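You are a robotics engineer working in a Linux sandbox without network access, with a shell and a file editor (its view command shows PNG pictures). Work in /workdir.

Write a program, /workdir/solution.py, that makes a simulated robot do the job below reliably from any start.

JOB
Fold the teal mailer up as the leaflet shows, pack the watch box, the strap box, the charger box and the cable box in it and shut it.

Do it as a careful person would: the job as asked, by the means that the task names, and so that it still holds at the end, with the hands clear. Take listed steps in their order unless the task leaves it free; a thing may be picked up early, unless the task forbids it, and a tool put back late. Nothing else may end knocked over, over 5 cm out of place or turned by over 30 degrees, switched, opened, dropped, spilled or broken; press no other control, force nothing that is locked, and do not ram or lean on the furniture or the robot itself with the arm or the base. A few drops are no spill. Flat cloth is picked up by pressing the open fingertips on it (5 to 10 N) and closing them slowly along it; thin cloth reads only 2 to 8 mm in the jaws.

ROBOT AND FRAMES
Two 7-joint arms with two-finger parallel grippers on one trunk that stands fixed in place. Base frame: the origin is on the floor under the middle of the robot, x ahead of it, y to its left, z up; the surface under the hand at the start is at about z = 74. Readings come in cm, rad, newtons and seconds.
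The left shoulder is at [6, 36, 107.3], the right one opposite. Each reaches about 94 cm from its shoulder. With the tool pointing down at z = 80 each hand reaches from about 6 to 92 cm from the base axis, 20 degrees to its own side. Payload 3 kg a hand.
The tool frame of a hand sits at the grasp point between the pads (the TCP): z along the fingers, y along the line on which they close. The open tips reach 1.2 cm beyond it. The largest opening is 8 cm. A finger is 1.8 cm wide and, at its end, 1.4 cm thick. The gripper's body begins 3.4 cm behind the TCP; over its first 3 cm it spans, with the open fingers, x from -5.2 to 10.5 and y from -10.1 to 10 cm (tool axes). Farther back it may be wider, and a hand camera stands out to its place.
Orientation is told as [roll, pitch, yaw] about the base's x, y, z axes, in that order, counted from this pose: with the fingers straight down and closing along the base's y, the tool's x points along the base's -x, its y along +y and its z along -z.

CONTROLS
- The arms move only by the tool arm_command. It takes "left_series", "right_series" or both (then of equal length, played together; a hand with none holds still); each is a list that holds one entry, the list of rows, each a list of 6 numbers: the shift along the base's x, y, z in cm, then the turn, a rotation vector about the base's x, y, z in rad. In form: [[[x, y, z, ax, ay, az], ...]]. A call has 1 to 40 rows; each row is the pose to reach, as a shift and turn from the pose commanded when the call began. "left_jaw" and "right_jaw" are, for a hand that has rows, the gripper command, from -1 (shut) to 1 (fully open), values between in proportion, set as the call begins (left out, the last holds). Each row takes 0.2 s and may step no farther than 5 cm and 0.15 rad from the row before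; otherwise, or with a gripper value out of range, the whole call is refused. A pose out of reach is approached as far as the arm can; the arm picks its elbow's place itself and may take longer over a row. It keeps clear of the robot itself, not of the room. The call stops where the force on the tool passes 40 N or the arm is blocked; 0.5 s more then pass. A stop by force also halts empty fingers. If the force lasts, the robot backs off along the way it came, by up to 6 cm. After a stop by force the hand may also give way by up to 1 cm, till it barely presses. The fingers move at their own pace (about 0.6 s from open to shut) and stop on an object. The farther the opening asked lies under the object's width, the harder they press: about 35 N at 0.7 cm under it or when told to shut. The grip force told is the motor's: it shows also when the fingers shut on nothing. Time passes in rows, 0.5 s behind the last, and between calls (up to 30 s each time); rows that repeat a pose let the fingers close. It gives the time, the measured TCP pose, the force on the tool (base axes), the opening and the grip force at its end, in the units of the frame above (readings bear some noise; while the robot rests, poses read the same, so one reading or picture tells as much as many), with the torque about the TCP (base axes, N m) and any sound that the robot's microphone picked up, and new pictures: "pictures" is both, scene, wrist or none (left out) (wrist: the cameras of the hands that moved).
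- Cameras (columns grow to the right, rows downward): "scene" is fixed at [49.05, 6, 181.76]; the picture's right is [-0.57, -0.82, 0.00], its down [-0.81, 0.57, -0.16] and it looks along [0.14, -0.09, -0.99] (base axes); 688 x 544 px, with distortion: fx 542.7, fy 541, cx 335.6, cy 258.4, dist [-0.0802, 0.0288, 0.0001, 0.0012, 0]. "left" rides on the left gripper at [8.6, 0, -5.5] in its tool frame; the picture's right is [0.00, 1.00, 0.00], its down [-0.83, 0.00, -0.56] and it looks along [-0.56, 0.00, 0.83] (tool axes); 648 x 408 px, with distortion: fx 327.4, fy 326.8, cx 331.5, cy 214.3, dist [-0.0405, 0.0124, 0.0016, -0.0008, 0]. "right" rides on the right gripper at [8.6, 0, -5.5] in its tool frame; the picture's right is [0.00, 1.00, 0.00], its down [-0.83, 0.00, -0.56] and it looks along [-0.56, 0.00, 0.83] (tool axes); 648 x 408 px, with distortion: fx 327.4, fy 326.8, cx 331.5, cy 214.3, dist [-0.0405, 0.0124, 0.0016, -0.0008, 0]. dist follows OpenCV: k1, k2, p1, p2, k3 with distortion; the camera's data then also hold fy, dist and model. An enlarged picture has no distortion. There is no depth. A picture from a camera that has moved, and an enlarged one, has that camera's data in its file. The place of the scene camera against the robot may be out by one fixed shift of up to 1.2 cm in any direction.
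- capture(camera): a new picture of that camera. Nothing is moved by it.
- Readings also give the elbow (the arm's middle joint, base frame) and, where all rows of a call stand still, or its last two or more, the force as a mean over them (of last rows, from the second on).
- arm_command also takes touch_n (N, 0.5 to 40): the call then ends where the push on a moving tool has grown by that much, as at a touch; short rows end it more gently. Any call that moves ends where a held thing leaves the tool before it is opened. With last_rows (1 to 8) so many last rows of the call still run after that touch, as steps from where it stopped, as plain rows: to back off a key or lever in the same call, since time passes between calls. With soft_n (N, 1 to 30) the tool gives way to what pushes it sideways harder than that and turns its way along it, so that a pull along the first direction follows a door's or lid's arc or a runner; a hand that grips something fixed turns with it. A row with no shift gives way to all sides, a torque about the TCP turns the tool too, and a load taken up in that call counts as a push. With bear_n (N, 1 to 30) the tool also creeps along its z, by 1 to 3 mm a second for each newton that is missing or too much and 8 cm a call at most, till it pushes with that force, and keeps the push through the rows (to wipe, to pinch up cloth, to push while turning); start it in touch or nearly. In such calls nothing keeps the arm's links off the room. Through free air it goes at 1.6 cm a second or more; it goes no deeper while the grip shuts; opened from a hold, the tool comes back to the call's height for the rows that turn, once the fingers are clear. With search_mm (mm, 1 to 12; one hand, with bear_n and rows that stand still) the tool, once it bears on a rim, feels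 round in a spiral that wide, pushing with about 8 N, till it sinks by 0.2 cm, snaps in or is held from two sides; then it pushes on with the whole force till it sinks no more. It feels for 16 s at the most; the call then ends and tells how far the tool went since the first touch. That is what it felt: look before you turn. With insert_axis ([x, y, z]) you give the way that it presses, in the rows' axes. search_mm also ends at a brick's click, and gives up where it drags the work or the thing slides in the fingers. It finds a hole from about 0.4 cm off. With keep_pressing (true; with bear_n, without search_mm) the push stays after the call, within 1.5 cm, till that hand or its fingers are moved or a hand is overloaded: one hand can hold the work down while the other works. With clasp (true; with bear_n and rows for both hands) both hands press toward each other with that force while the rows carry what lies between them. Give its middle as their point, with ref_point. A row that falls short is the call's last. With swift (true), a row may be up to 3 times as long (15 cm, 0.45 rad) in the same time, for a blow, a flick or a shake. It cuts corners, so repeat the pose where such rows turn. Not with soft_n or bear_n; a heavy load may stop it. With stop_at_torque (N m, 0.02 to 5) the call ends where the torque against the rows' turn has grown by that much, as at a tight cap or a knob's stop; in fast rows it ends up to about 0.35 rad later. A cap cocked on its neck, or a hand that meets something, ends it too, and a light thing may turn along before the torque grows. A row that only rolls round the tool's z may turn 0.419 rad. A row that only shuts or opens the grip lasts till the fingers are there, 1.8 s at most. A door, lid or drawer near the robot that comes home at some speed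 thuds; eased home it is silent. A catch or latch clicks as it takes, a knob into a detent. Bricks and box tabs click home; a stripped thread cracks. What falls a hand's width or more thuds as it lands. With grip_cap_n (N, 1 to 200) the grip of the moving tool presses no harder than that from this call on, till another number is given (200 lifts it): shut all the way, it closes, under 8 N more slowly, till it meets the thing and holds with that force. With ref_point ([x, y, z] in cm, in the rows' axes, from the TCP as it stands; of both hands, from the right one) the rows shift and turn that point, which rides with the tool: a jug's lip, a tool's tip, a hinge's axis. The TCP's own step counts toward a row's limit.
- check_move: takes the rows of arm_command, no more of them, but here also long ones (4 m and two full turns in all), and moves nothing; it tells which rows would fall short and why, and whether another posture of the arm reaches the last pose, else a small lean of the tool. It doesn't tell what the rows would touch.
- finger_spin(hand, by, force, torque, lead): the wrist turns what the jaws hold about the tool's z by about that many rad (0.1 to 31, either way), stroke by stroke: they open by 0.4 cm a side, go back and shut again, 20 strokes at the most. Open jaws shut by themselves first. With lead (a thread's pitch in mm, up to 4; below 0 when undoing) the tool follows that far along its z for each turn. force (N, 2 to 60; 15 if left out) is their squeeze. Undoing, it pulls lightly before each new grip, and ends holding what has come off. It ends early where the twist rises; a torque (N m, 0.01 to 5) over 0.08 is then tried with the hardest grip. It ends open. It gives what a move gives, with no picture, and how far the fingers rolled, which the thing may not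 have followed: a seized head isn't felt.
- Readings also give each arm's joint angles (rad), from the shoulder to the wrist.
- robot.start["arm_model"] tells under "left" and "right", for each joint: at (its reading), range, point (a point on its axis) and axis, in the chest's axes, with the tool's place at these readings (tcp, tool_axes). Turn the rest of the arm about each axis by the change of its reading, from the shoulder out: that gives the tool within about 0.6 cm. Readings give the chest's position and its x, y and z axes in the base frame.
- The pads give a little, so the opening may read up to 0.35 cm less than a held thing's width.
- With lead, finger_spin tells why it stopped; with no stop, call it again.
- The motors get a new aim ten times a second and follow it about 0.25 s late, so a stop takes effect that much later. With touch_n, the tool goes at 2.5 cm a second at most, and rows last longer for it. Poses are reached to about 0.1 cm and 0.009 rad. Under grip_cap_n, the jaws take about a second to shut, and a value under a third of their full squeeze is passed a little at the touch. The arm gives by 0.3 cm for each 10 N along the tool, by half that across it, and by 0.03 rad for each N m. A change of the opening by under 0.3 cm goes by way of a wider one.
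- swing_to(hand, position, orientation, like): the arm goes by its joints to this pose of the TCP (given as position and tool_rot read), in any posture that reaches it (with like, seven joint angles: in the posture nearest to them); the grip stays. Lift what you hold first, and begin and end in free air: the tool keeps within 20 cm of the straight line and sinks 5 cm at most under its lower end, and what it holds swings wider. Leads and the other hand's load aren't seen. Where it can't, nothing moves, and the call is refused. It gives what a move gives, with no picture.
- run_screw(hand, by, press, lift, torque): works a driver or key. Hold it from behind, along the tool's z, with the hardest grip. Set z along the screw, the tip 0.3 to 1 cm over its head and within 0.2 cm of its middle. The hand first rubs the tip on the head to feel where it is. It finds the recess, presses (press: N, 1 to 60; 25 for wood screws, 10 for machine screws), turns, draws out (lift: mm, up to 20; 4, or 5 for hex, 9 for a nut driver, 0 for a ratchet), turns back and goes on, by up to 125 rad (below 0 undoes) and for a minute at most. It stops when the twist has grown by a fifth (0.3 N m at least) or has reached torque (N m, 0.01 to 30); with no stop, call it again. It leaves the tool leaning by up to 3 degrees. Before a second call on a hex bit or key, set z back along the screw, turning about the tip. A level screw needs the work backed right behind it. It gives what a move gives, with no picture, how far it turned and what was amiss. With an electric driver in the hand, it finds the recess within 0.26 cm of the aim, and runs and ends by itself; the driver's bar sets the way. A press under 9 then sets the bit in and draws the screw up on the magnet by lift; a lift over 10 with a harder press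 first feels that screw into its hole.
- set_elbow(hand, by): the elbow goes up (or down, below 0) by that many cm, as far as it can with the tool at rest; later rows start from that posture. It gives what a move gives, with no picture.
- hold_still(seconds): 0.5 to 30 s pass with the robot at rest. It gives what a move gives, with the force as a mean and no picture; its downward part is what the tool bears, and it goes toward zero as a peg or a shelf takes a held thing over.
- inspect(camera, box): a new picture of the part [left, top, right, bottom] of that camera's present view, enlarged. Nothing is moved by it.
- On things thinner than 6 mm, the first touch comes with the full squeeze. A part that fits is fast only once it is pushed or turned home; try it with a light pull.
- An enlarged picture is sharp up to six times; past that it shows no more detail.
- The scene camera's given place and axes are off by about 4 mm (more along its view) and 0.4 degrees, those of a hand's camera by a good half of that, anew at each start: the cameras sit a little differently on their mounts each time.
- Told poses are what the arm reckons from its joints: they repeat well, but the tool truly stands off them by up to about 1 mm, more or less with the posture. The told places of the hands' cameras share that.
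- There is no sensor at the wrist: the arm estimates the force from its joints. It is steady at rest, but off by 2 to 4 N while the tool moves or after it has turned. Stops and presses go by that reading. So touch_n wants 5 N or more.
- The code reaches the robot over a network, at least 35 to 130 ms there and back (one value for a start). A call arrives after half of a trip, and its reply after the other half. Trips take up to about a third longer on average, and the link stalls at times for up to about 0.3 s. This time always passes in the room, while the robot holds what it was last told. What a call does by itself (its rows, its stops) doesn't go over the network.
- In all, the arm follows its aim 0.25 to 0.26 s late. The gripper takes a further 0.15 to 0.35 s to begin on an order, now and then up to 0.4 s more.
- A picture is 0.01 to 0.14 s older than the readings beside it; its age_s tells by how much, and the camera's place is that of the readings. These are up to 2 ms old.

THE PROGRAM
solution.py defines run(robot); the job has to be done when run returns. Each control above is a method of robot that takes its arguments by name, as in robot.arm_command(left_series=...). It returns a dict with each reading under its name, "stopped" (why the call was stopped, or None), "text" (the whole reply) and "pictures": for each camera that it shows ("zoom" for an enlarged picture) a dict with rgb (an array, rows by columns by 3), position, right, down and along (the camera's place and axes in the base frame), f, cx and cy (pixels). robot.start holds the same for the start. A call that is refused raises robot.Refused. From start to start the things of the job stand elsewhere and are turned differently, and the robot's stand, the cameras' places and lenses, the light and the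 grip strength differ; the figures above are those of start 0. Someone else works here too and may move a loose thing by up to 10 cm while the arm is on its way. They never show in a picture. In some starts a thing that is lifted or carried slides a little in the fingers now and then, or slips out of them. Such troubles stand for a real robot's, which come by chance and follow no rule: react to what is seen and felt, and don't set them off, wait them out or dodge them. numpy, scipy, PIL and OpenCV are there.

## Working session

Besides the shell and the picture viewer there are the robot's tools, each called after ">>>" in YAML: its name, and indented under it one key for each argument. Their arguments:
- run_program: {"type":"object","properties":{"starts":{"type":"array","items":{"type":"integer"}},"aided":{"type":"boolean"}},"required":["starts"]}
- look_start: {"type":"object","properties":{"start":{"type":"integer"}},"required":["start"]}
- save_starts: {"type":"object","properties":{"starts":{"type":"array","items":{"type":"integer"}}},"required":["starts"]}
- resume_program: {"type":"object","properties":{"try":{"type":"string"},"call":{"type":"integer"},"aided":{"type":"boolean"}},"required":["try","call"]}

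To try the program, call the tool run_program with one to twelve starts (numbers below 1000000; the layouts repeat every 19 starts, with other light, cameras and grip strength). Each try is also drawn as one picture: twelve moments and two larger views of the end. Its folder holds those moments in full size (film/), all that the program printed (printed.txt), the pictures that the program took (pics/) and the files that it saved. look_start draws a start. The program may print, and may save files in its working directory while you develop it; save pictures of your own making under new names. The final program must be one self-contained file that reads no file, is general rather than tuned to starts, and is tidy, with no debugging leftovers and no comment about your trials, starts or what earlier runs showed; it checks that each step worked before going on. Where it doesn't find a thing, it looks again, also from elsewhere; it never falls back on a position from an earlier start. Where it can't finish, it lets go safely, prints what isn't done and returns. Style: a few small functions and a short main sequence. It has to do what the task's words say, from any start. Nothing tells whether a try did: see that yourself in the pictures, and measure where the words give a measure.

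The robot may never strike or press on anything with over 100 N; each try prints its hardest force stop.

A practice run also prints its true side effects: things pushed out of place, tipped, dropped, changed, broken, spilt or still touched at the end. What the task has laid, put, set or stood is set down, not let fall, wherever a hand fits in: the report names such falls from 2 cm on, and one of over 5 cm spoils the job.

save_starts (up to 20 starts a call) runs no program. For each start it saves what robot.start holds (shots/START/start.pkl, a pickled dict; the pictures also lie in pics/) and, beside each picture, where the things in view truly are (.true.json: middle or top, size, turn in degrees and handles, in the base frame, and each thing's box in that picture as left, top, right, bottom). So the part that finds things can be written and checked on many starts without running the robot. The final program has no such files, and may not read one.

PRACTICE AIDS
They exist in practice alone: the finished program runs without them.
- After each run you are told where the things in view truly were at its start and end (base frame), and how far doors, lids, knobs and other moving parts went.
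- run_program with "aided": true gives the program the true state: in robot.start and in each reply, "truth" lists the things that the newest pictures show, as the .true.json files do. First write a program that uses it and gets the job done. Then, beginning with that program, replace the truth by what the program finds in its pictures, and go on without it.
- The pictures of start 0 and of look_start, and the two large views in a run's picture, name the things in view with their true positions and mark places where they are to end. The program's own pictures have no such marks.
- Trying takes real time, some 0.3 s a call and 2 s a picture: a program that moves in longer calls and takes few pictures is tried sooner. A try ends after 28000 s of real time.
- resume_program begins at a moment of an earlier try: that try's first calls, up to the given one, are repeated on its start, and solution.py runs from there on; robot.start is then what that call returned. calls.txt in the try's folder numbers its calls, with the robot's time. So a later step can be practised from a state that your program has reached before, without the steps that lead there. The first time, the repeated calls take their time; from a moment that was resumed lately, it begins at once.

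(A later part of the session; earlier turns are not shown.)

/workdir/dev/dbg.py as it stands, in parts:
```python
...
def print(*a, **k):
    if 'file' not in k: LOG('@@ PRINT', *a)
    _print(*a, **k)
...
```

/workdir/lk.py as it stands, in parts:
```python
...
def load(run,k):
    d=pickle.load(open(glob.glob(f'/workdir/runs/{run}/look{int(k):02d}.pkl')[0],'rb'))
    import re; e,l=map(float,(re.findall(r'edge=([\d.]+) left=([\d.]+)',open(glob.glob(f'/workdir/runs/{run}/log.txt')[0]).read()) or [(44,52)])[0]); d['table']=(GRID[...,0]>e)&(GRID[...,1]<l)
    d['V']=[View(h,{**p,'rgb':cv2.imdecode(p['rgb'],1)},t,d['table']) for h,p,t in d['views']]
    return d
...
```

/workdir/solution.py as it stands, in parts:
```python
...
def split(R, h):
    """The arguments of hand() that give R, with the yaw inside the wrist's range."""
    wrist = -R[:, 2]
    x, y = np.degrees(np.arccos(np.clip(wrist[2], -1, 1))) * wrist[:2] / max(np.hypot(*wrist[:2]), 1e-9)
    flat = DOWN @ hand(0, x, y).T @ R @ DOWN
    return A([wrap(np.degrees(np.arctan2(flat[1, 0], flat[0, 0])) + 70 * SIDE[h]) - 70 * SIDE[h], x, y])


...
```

```bash
cd /workdir && d=$(ls -d runs/077_* | head -1); ls $d; for d in runs/077_*; do echo "== $d"; cat $d/printed.txt | tail -8; done; echo; grep -nE "open\(|pickle|imwrite|imread|truth|np\.load|np\.save|DEV|debug" solution.py; python3 -c "import ast;ast.parse(open('solution.py').read());print('parses')"
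```

```text
calls.txt
film
film.png
pics
printed.txt
solution.py
== runs/077_start331
fold_back: a move was stopped (stopped in row 2 (left hand): the force on the tool passed its limit at 40 N (the readings are from after the stop); the commanded pose is now the measured one)
pack: the strap box was not gripped
== runs/077_start332
== runs/077_start333
== runs/077_start334
== runs/077_start335
fold_front: a move was stopped (stopped in row 7 (right hand): the force on the tool passed its limit at 40 N (the readings are from after the stop); the commanded pose is now the measured one)
pack: the cable box was not gripped
== runs/077_start336
== runs/077_start337
== runs/077_start338
fold_back: a move was stopped (stopped in row 6 (right hand): the force on the tool passed its limit at 40 N (the readings are from after the stop); the commanded pose is now the measured one)
== runs/077_start339
== runs/077_start340
== runs/077_start341
park: the cable box was not gripped
fold_front: a move was stopped (stopped in row 7 (right hand): the force on the tool passed its limit at 40 N (the readings are from after the stop); the commanded pose is now the measured one)
== runs/077_start342
park: a move was stopped (stopped in row 3 (right hand): the force on the tool changed by as much as was asked; the commanded pose now lies on the row's line, as far along as the tool got)

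parses
```

```bash
cd /workdir && d=$(ls -d runs/077_* | head -1); for f in $d/*.txt $d/*.json; do [ -f "$f" ] && { echo "--- $f"; tail -c 1800 $f; }; done; echo; sed -n 1120,1207p solution.py
```

```text
--- runs/077_start331/calls.txt
319 761.5 s arm_command
320 762.9 s arm_command
321 763.6 s arm_command
322 766.2 s arm_command
323 769.9 s arm_command
324 770.0 s capture
325 770.0 s capture
326 775.1 s arm_command
327 775.1 s capture
328 776.9 s arm_command
329 778.5 s arm_command
330 780.6 s arm_command
331 782.0 s arm_command
332 788.4 s arm_command
333 790.8 s arm_command
334 791.6 s arm_command
335 793.5 s arm_command
336 795.3 s arm_command
337 797.4 s arm_command
338 802.2 s arm_command
339 802.2 s capture
340 802.3 s capture
341 807.8 s arm_command
342 815.1 s arm_command
343 817.4 s arm_command
344 821.0 s arm_command
345 821.0 s capture
346 821.1 s capture
347 825.9 s arm_command
348 825.9 s capture
349 827.9 s arm_command
350 829.4 s arm_command
351 831.6 s arm_command
352 832.9 s arm_command
353 837.1 s arm_command
354 840.4 s arm_command
355 841.1 s arm_command
356 843.1 s arm_command
357 844.8 s arm_command
358 847.2 s arm_command
359 850.9 s arm_command
360 852.6 s swing_to
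361 852.6 s capture
362 852.7 s capture
363 858.3 s arm_command
364 858.4 s capture
365 860.2 s arm_command
366 861.8 s arm_command
367 863.9 s arm_command
368 865.3 s arm_command
369 869.8 s arm_command
370 872.8 s arm_command
371 873.5 s arm_command
372 875.3 s arm_command
373 877.0 s arm_command
374 879.4 s arm_command
375 882.9 s arm_command
376 883.0 s capture
377 883.0 s capture
378 889.9 s arm_command
379 891.4 s arm_command
380 892.4 s arm_command
381 894.3 s arm_command
382 899.5 s arm_command
383 904.3 s arm_command
384 906.4 s arm_command
385 907.5 s arm_command
386 909.2 s arm_command
387 914.7 s hold_still
388 917.1 s arm_command
389 919.0 s arm_command
390 921.8 s arm_command
391 928.7 s arm_command
392 928.8 s capture
393 928.9 s capture
394 933.2 s arm_command
395 933.3 s capture
396 933.4 s capture
--- runs/077_start331/printed.txt
fold_back: a move was stopped (stopped in row 2 (left hand): the force on the tool passed its limit at 40 N (the readings are from after the stop); the commanded pose is now the measured one)
pack: the strap box was not gripped

def shut_lid(rig, scene):
    """Tucks the flap in, unless it is in already, and presses the lid home with the rear finger."""
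    if 40 < scene.mailer['lid'] < 62:
        bend_flap(rig, scene)
    M, lid, flap = frame(scene.mailer), scene.mailer['lid'], scene.mailer['flap']
    press = [M.pose(on_lid(a, 8.8), hand(90), (0, -2.2, TIP)) for a in arc(76, 95, 4)]
    hold_side(rig, M, 'left')
    if lid < -45:
        lid, flap = scene.lid_rest, 59
        scene.lid_rest -= 4  # should the finger pass over the flap, it begins lower next time
    if lid < 62:
        tuck_flap(rig, M, min(lid, 45), flap)
    else:
        rig.travel({'right': up(press[0], 4)}, jaw=4.4)
    rig.move('right', press, step=.8)
    rig.wait(5)
    rig.move('right', up(rig.aim['right'], 8), step=1)


# ---------------------------------------------------------------- the job

def attempt(rig, action, *arguments):
    """Tries the action and frees the hands, whether it worked or not."""
    try:
        action(*arguments)
    except Trouble as trouble:
        print(f'{action.__name__}: {trouble}')
    rig.let_go()


def achieve(rig, scene, folds, done, action, *arguments, tries=4):
    """Repeats the action until a fresh look, which expects the folds at these angles, finds it done."""
    for _ in range(tries):
        attempt(rig, action, rig, scene, *arguments)
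        scene.find_mailer(folds, sides=bool(folds))
        if done(scene.mailer):
            return
    raise Trouble(f'{" ".join([action.__name__, *arguments])} did not work')


def fold_mailer(rig, scene):
    scene.find_table()
    scene.find_mailer()
    bring_to_edge(rig, scene)
    scene.find_mailer(sides=True)
    achieve(rig, scene, {'tilt': 12, 'back': 1}, lambda m: m['tilt'] + m['back'] > 8, crease_back)
    achieve(rig, scene, {'front': 81, 'tilt': 12, 'back': 1}, lambda m: m['front'] > 68, fold_front)
    achieve(rig, scene, {'back': 82, 'tilt': 0, 'lid': 0, 'front': 81}, lambda m: m['back'] > 68, fold_back)
    for h in ('right', 'left'):
        ears = {h + ' front ear': 85, h + ' back ear': 75}
        achieve(rig, scene, {**ears, 'front': 85, 'back': 80}, lambda m: min(m[ear] for ear in ears) > 55, fold_ears, h)
    for h in ('left', 'right'):
        scene.mailer.update({h + ' front ear': 90, h + ' back ear': 90})
        side = {h + ' wall': 90, h + ' rim': 85, h + ' lining': 95, 'front': 88, 'back': 86}
        achieve(rig, scene, side, lambda m: m[h + ' wall'] > 80, fold_side, h)
    for h in ('right', 'left'):
        achieve(rig, scene, {h + ' wing': 96, 'lid': 0}, lambda m: m[h + ' wing'] > 80, fold_wing, h)
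    achieve(rig, scene, {'lid': -55, 'flap': 59}, lambda m: m['lid'] < -45, open_lid)


def amend(rig, scene, fine, action, *arguments):
    """Takes the action only if things are not fine as they are. The job may go on even where it fails."""
    with suppress(Trouble):
        if not fine(scene.mailer):
            achieve(rig, scene, {}, fine, action, *arguments)


def pack_box(rig, scene, name):
    achieve(rig, scene, {}, lambda m: is_packed(scene, name), pack, name, tries=8)
    amend(rig, scene, lambda m: np.linalg.norm(off_place(scene, name)) < 2, put_right, name)
    if name == 'strap box':
        amend(rig, scene, lambda m: off_place(scene, name)[0] > 1.1, make_room)
    amend(rig, scene, lambda m: not astray(scene, 2.5), take_front, 'left')


def run(robot):
    rig = Rig(robot)
    scene = Scene(rig)
    left_to_do = ['folding the mailer', *(f'packing the {name}' for name in PLACES), 'shutting the mailer']
    try:
        fold_mailer(rig, scene)
        for name in PLACES:
            left_to_do.pop(0)
            pack_box(rig, scene, name)
        left_to_do.pop(0)
        achieve(rig, scene, {'lid': 90, 'flap': 90, 'back': 90, 'front': 90}, lambda m: m['lid'] > 82, shut_lid)
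    except Trouble as trouble:
        print(f'Stopped, as {trouble}. Not done: {", ".join(left_to_do)}.')
```

```bash
cd /workdir && grep -n "^PLACES" -A3 solution.py; cat > dev/check_watch.py <<'E'
import glob,json,cv2,numpy as np
def crop(f,half,size):
    j=json.load(open(f[:-4]+'.json')); im=cv2.imread(f)
    ax=np.array([j['right'],j['down'],j['along']]); d=ax@(np.array([59,0,77.])-j['position'])
    u,v=j['cx']+j['f']*d[0]/d[2], j['cy']+j['f']*d[1]/d[2]; r=j['f']*half/d[2]
    M=np.array([[size/(2*r),0,size/2-u*size/(2*r)],[0,size/(2*r),size/2-v*size/(2*r)]])
    return cv2.warpAffine(im,M,(size,size),flags=cv2.INTER_CUBIC), np.array(j['position'])
rows=[]
for d in sorted(glob.glob('runs/077_*')):
    p=sorted(glob.glob(d+'/pics/*.png'))
    ref=crop(p[-6],14,10)[1]; cam=p[-6].split('_')[-1]
    same=[f for f in p if f.endswith(cam) and np.linalg.norm(crop(f,14,10)[1]-ref)<5][-5:]
    t=[crop(f,13,170)[0] for f in same]
    while len(t)<5: t.insert(0,t[0]*0)
    t=(255*(np.hstack(t)/255.)**.65).astype(np.uint8)
    cv2.putText(t,d.split('start')[-1],(4,18),0,.6,(0,255,255),2); rows.append(t)
cv2.imwrite('view/watch_077.png',np.vstack([np.hstack(rows[i:i+2]) for i in range(0,12,2)]))
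E
python3 dev/check_watch.py
```

```text
660:PLACES = {'watch box': ([(.8, 0, 4.3)], 90, 11),
661-          'strap box': ([(.9, 0, 4.7)], 90, 10),
662-          'charger box': ([(-2.6, 2.9, 3.15), (-2.1, 2.9, 3.15)], 0, 0),
663-          'cable box': ([(-2.1, -2.9, 3.45)], 0, 0)}
```

View /workdir/view/watch_077.png

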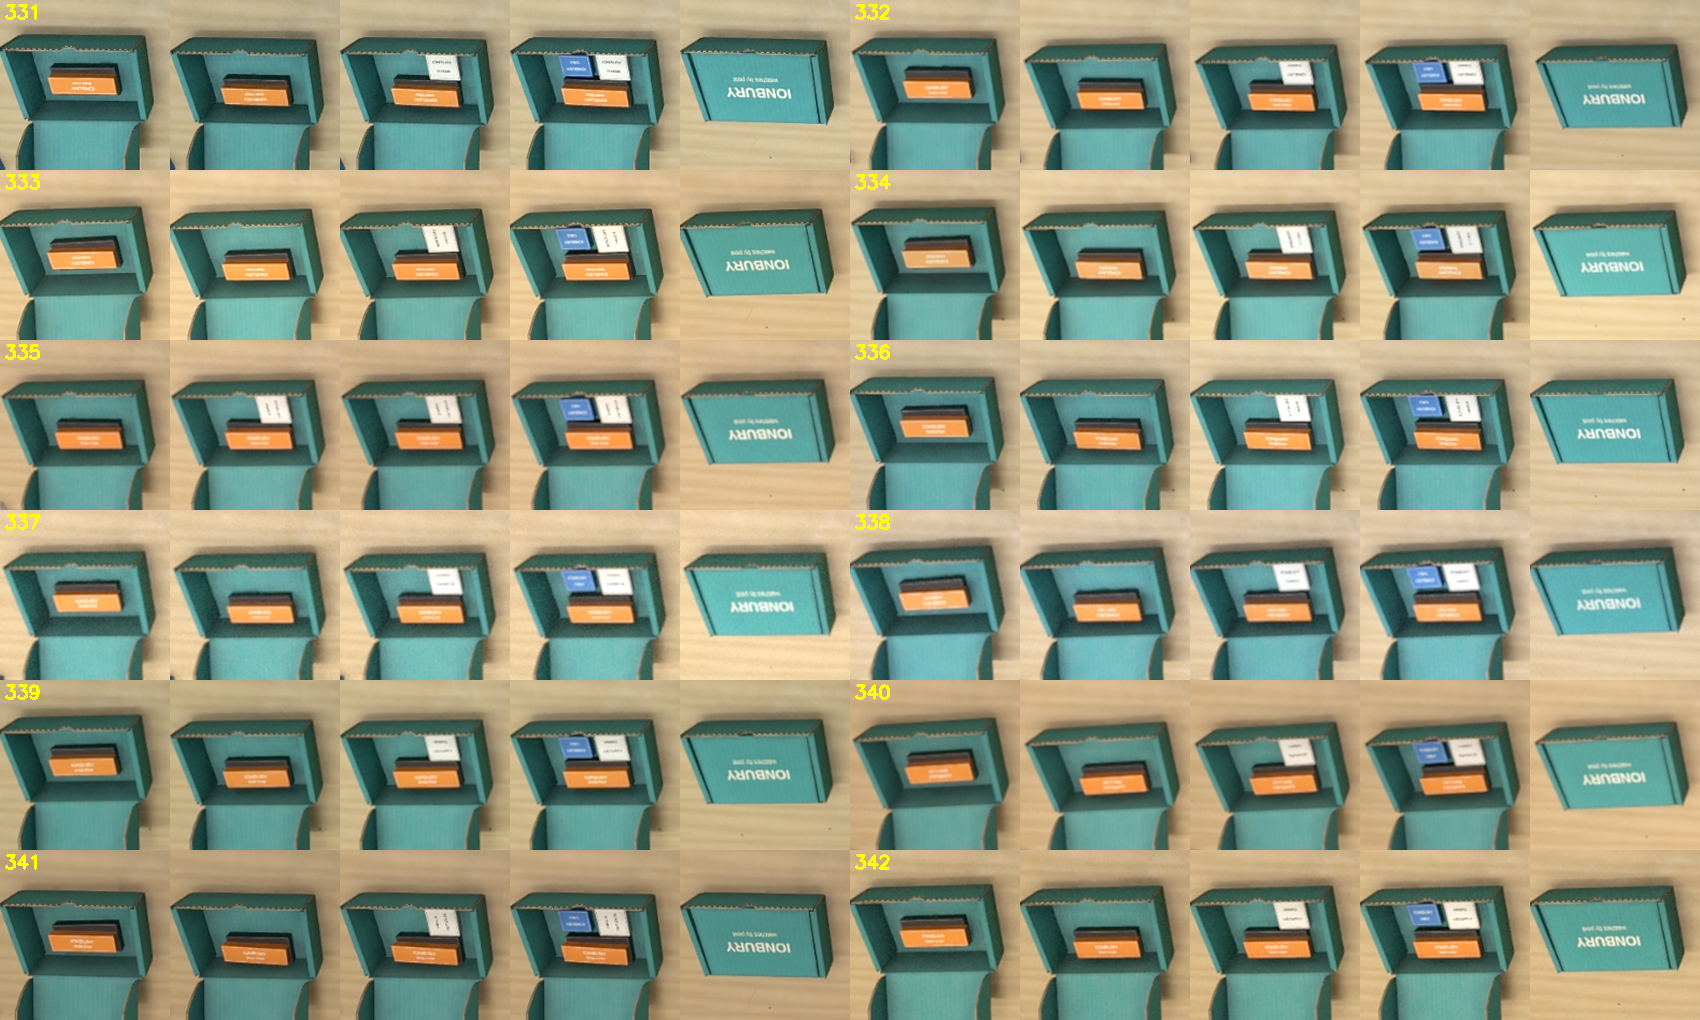

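```bash
cd /workdir && sed -i 's/<5\]\[-5:\]/<5][-9:-4]/' dev/check_watch.py && python3 dev/check_watch.py && cmp solution.py dev/good_077.py && echo unchanged
```

```text
unchanged
```

View /workdir/view/watch_077.png

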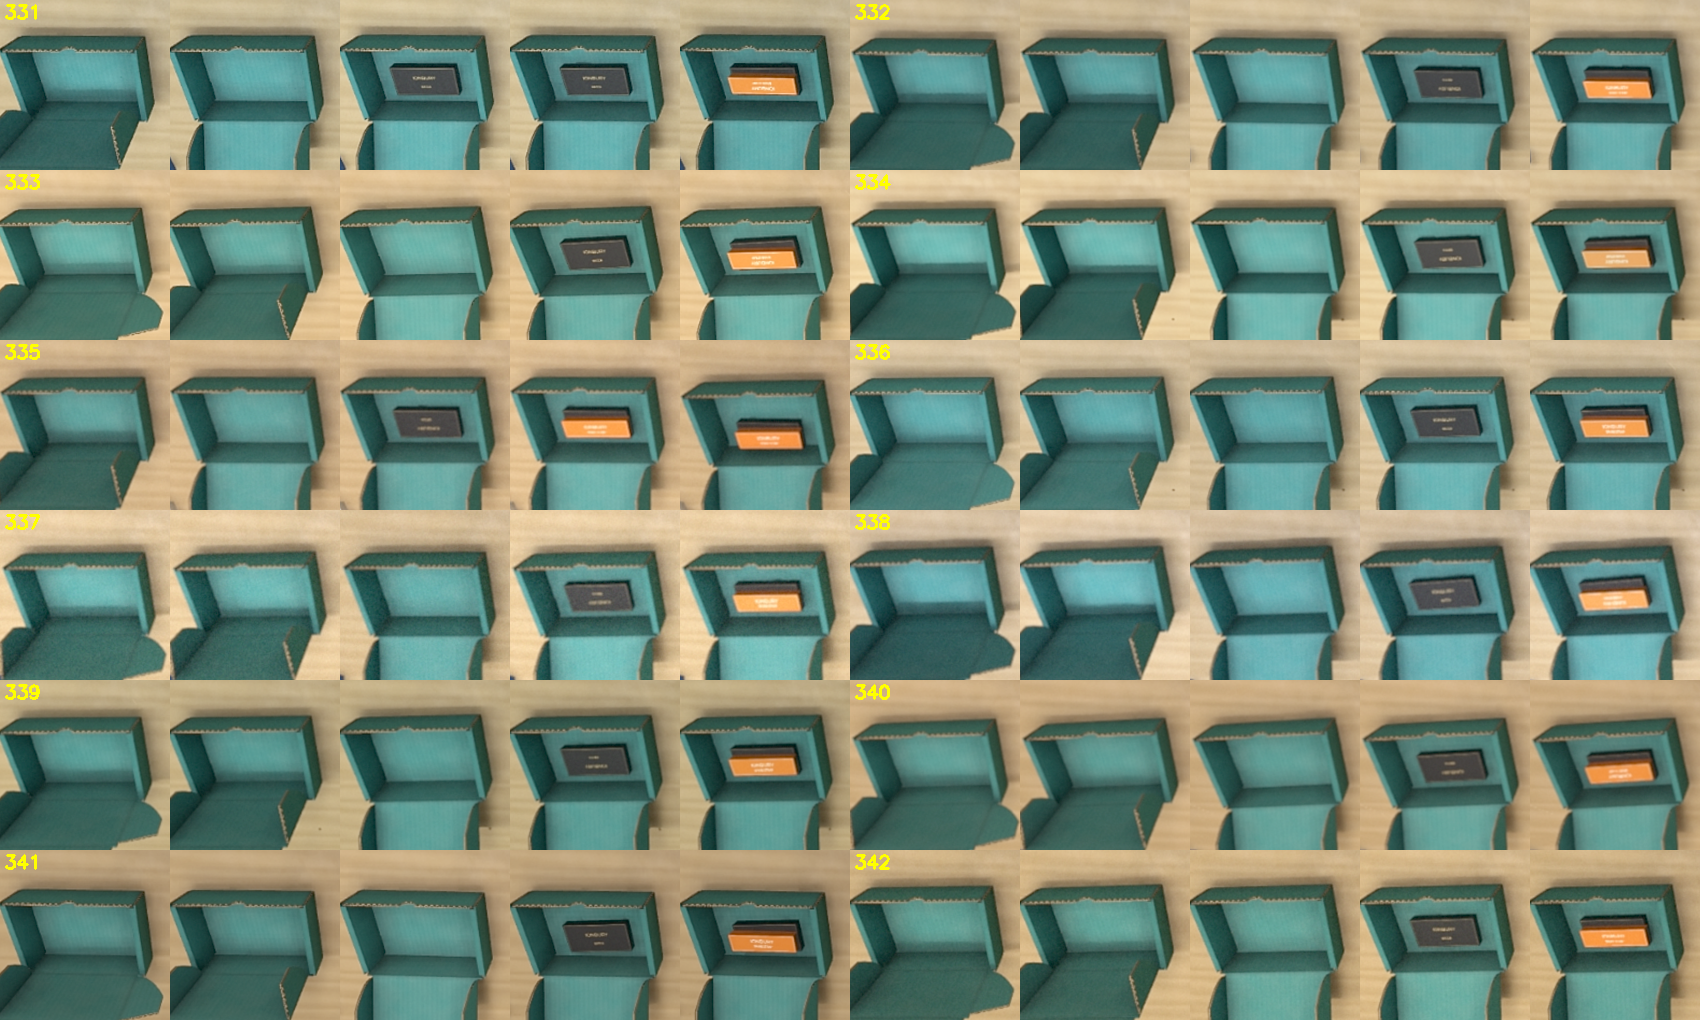

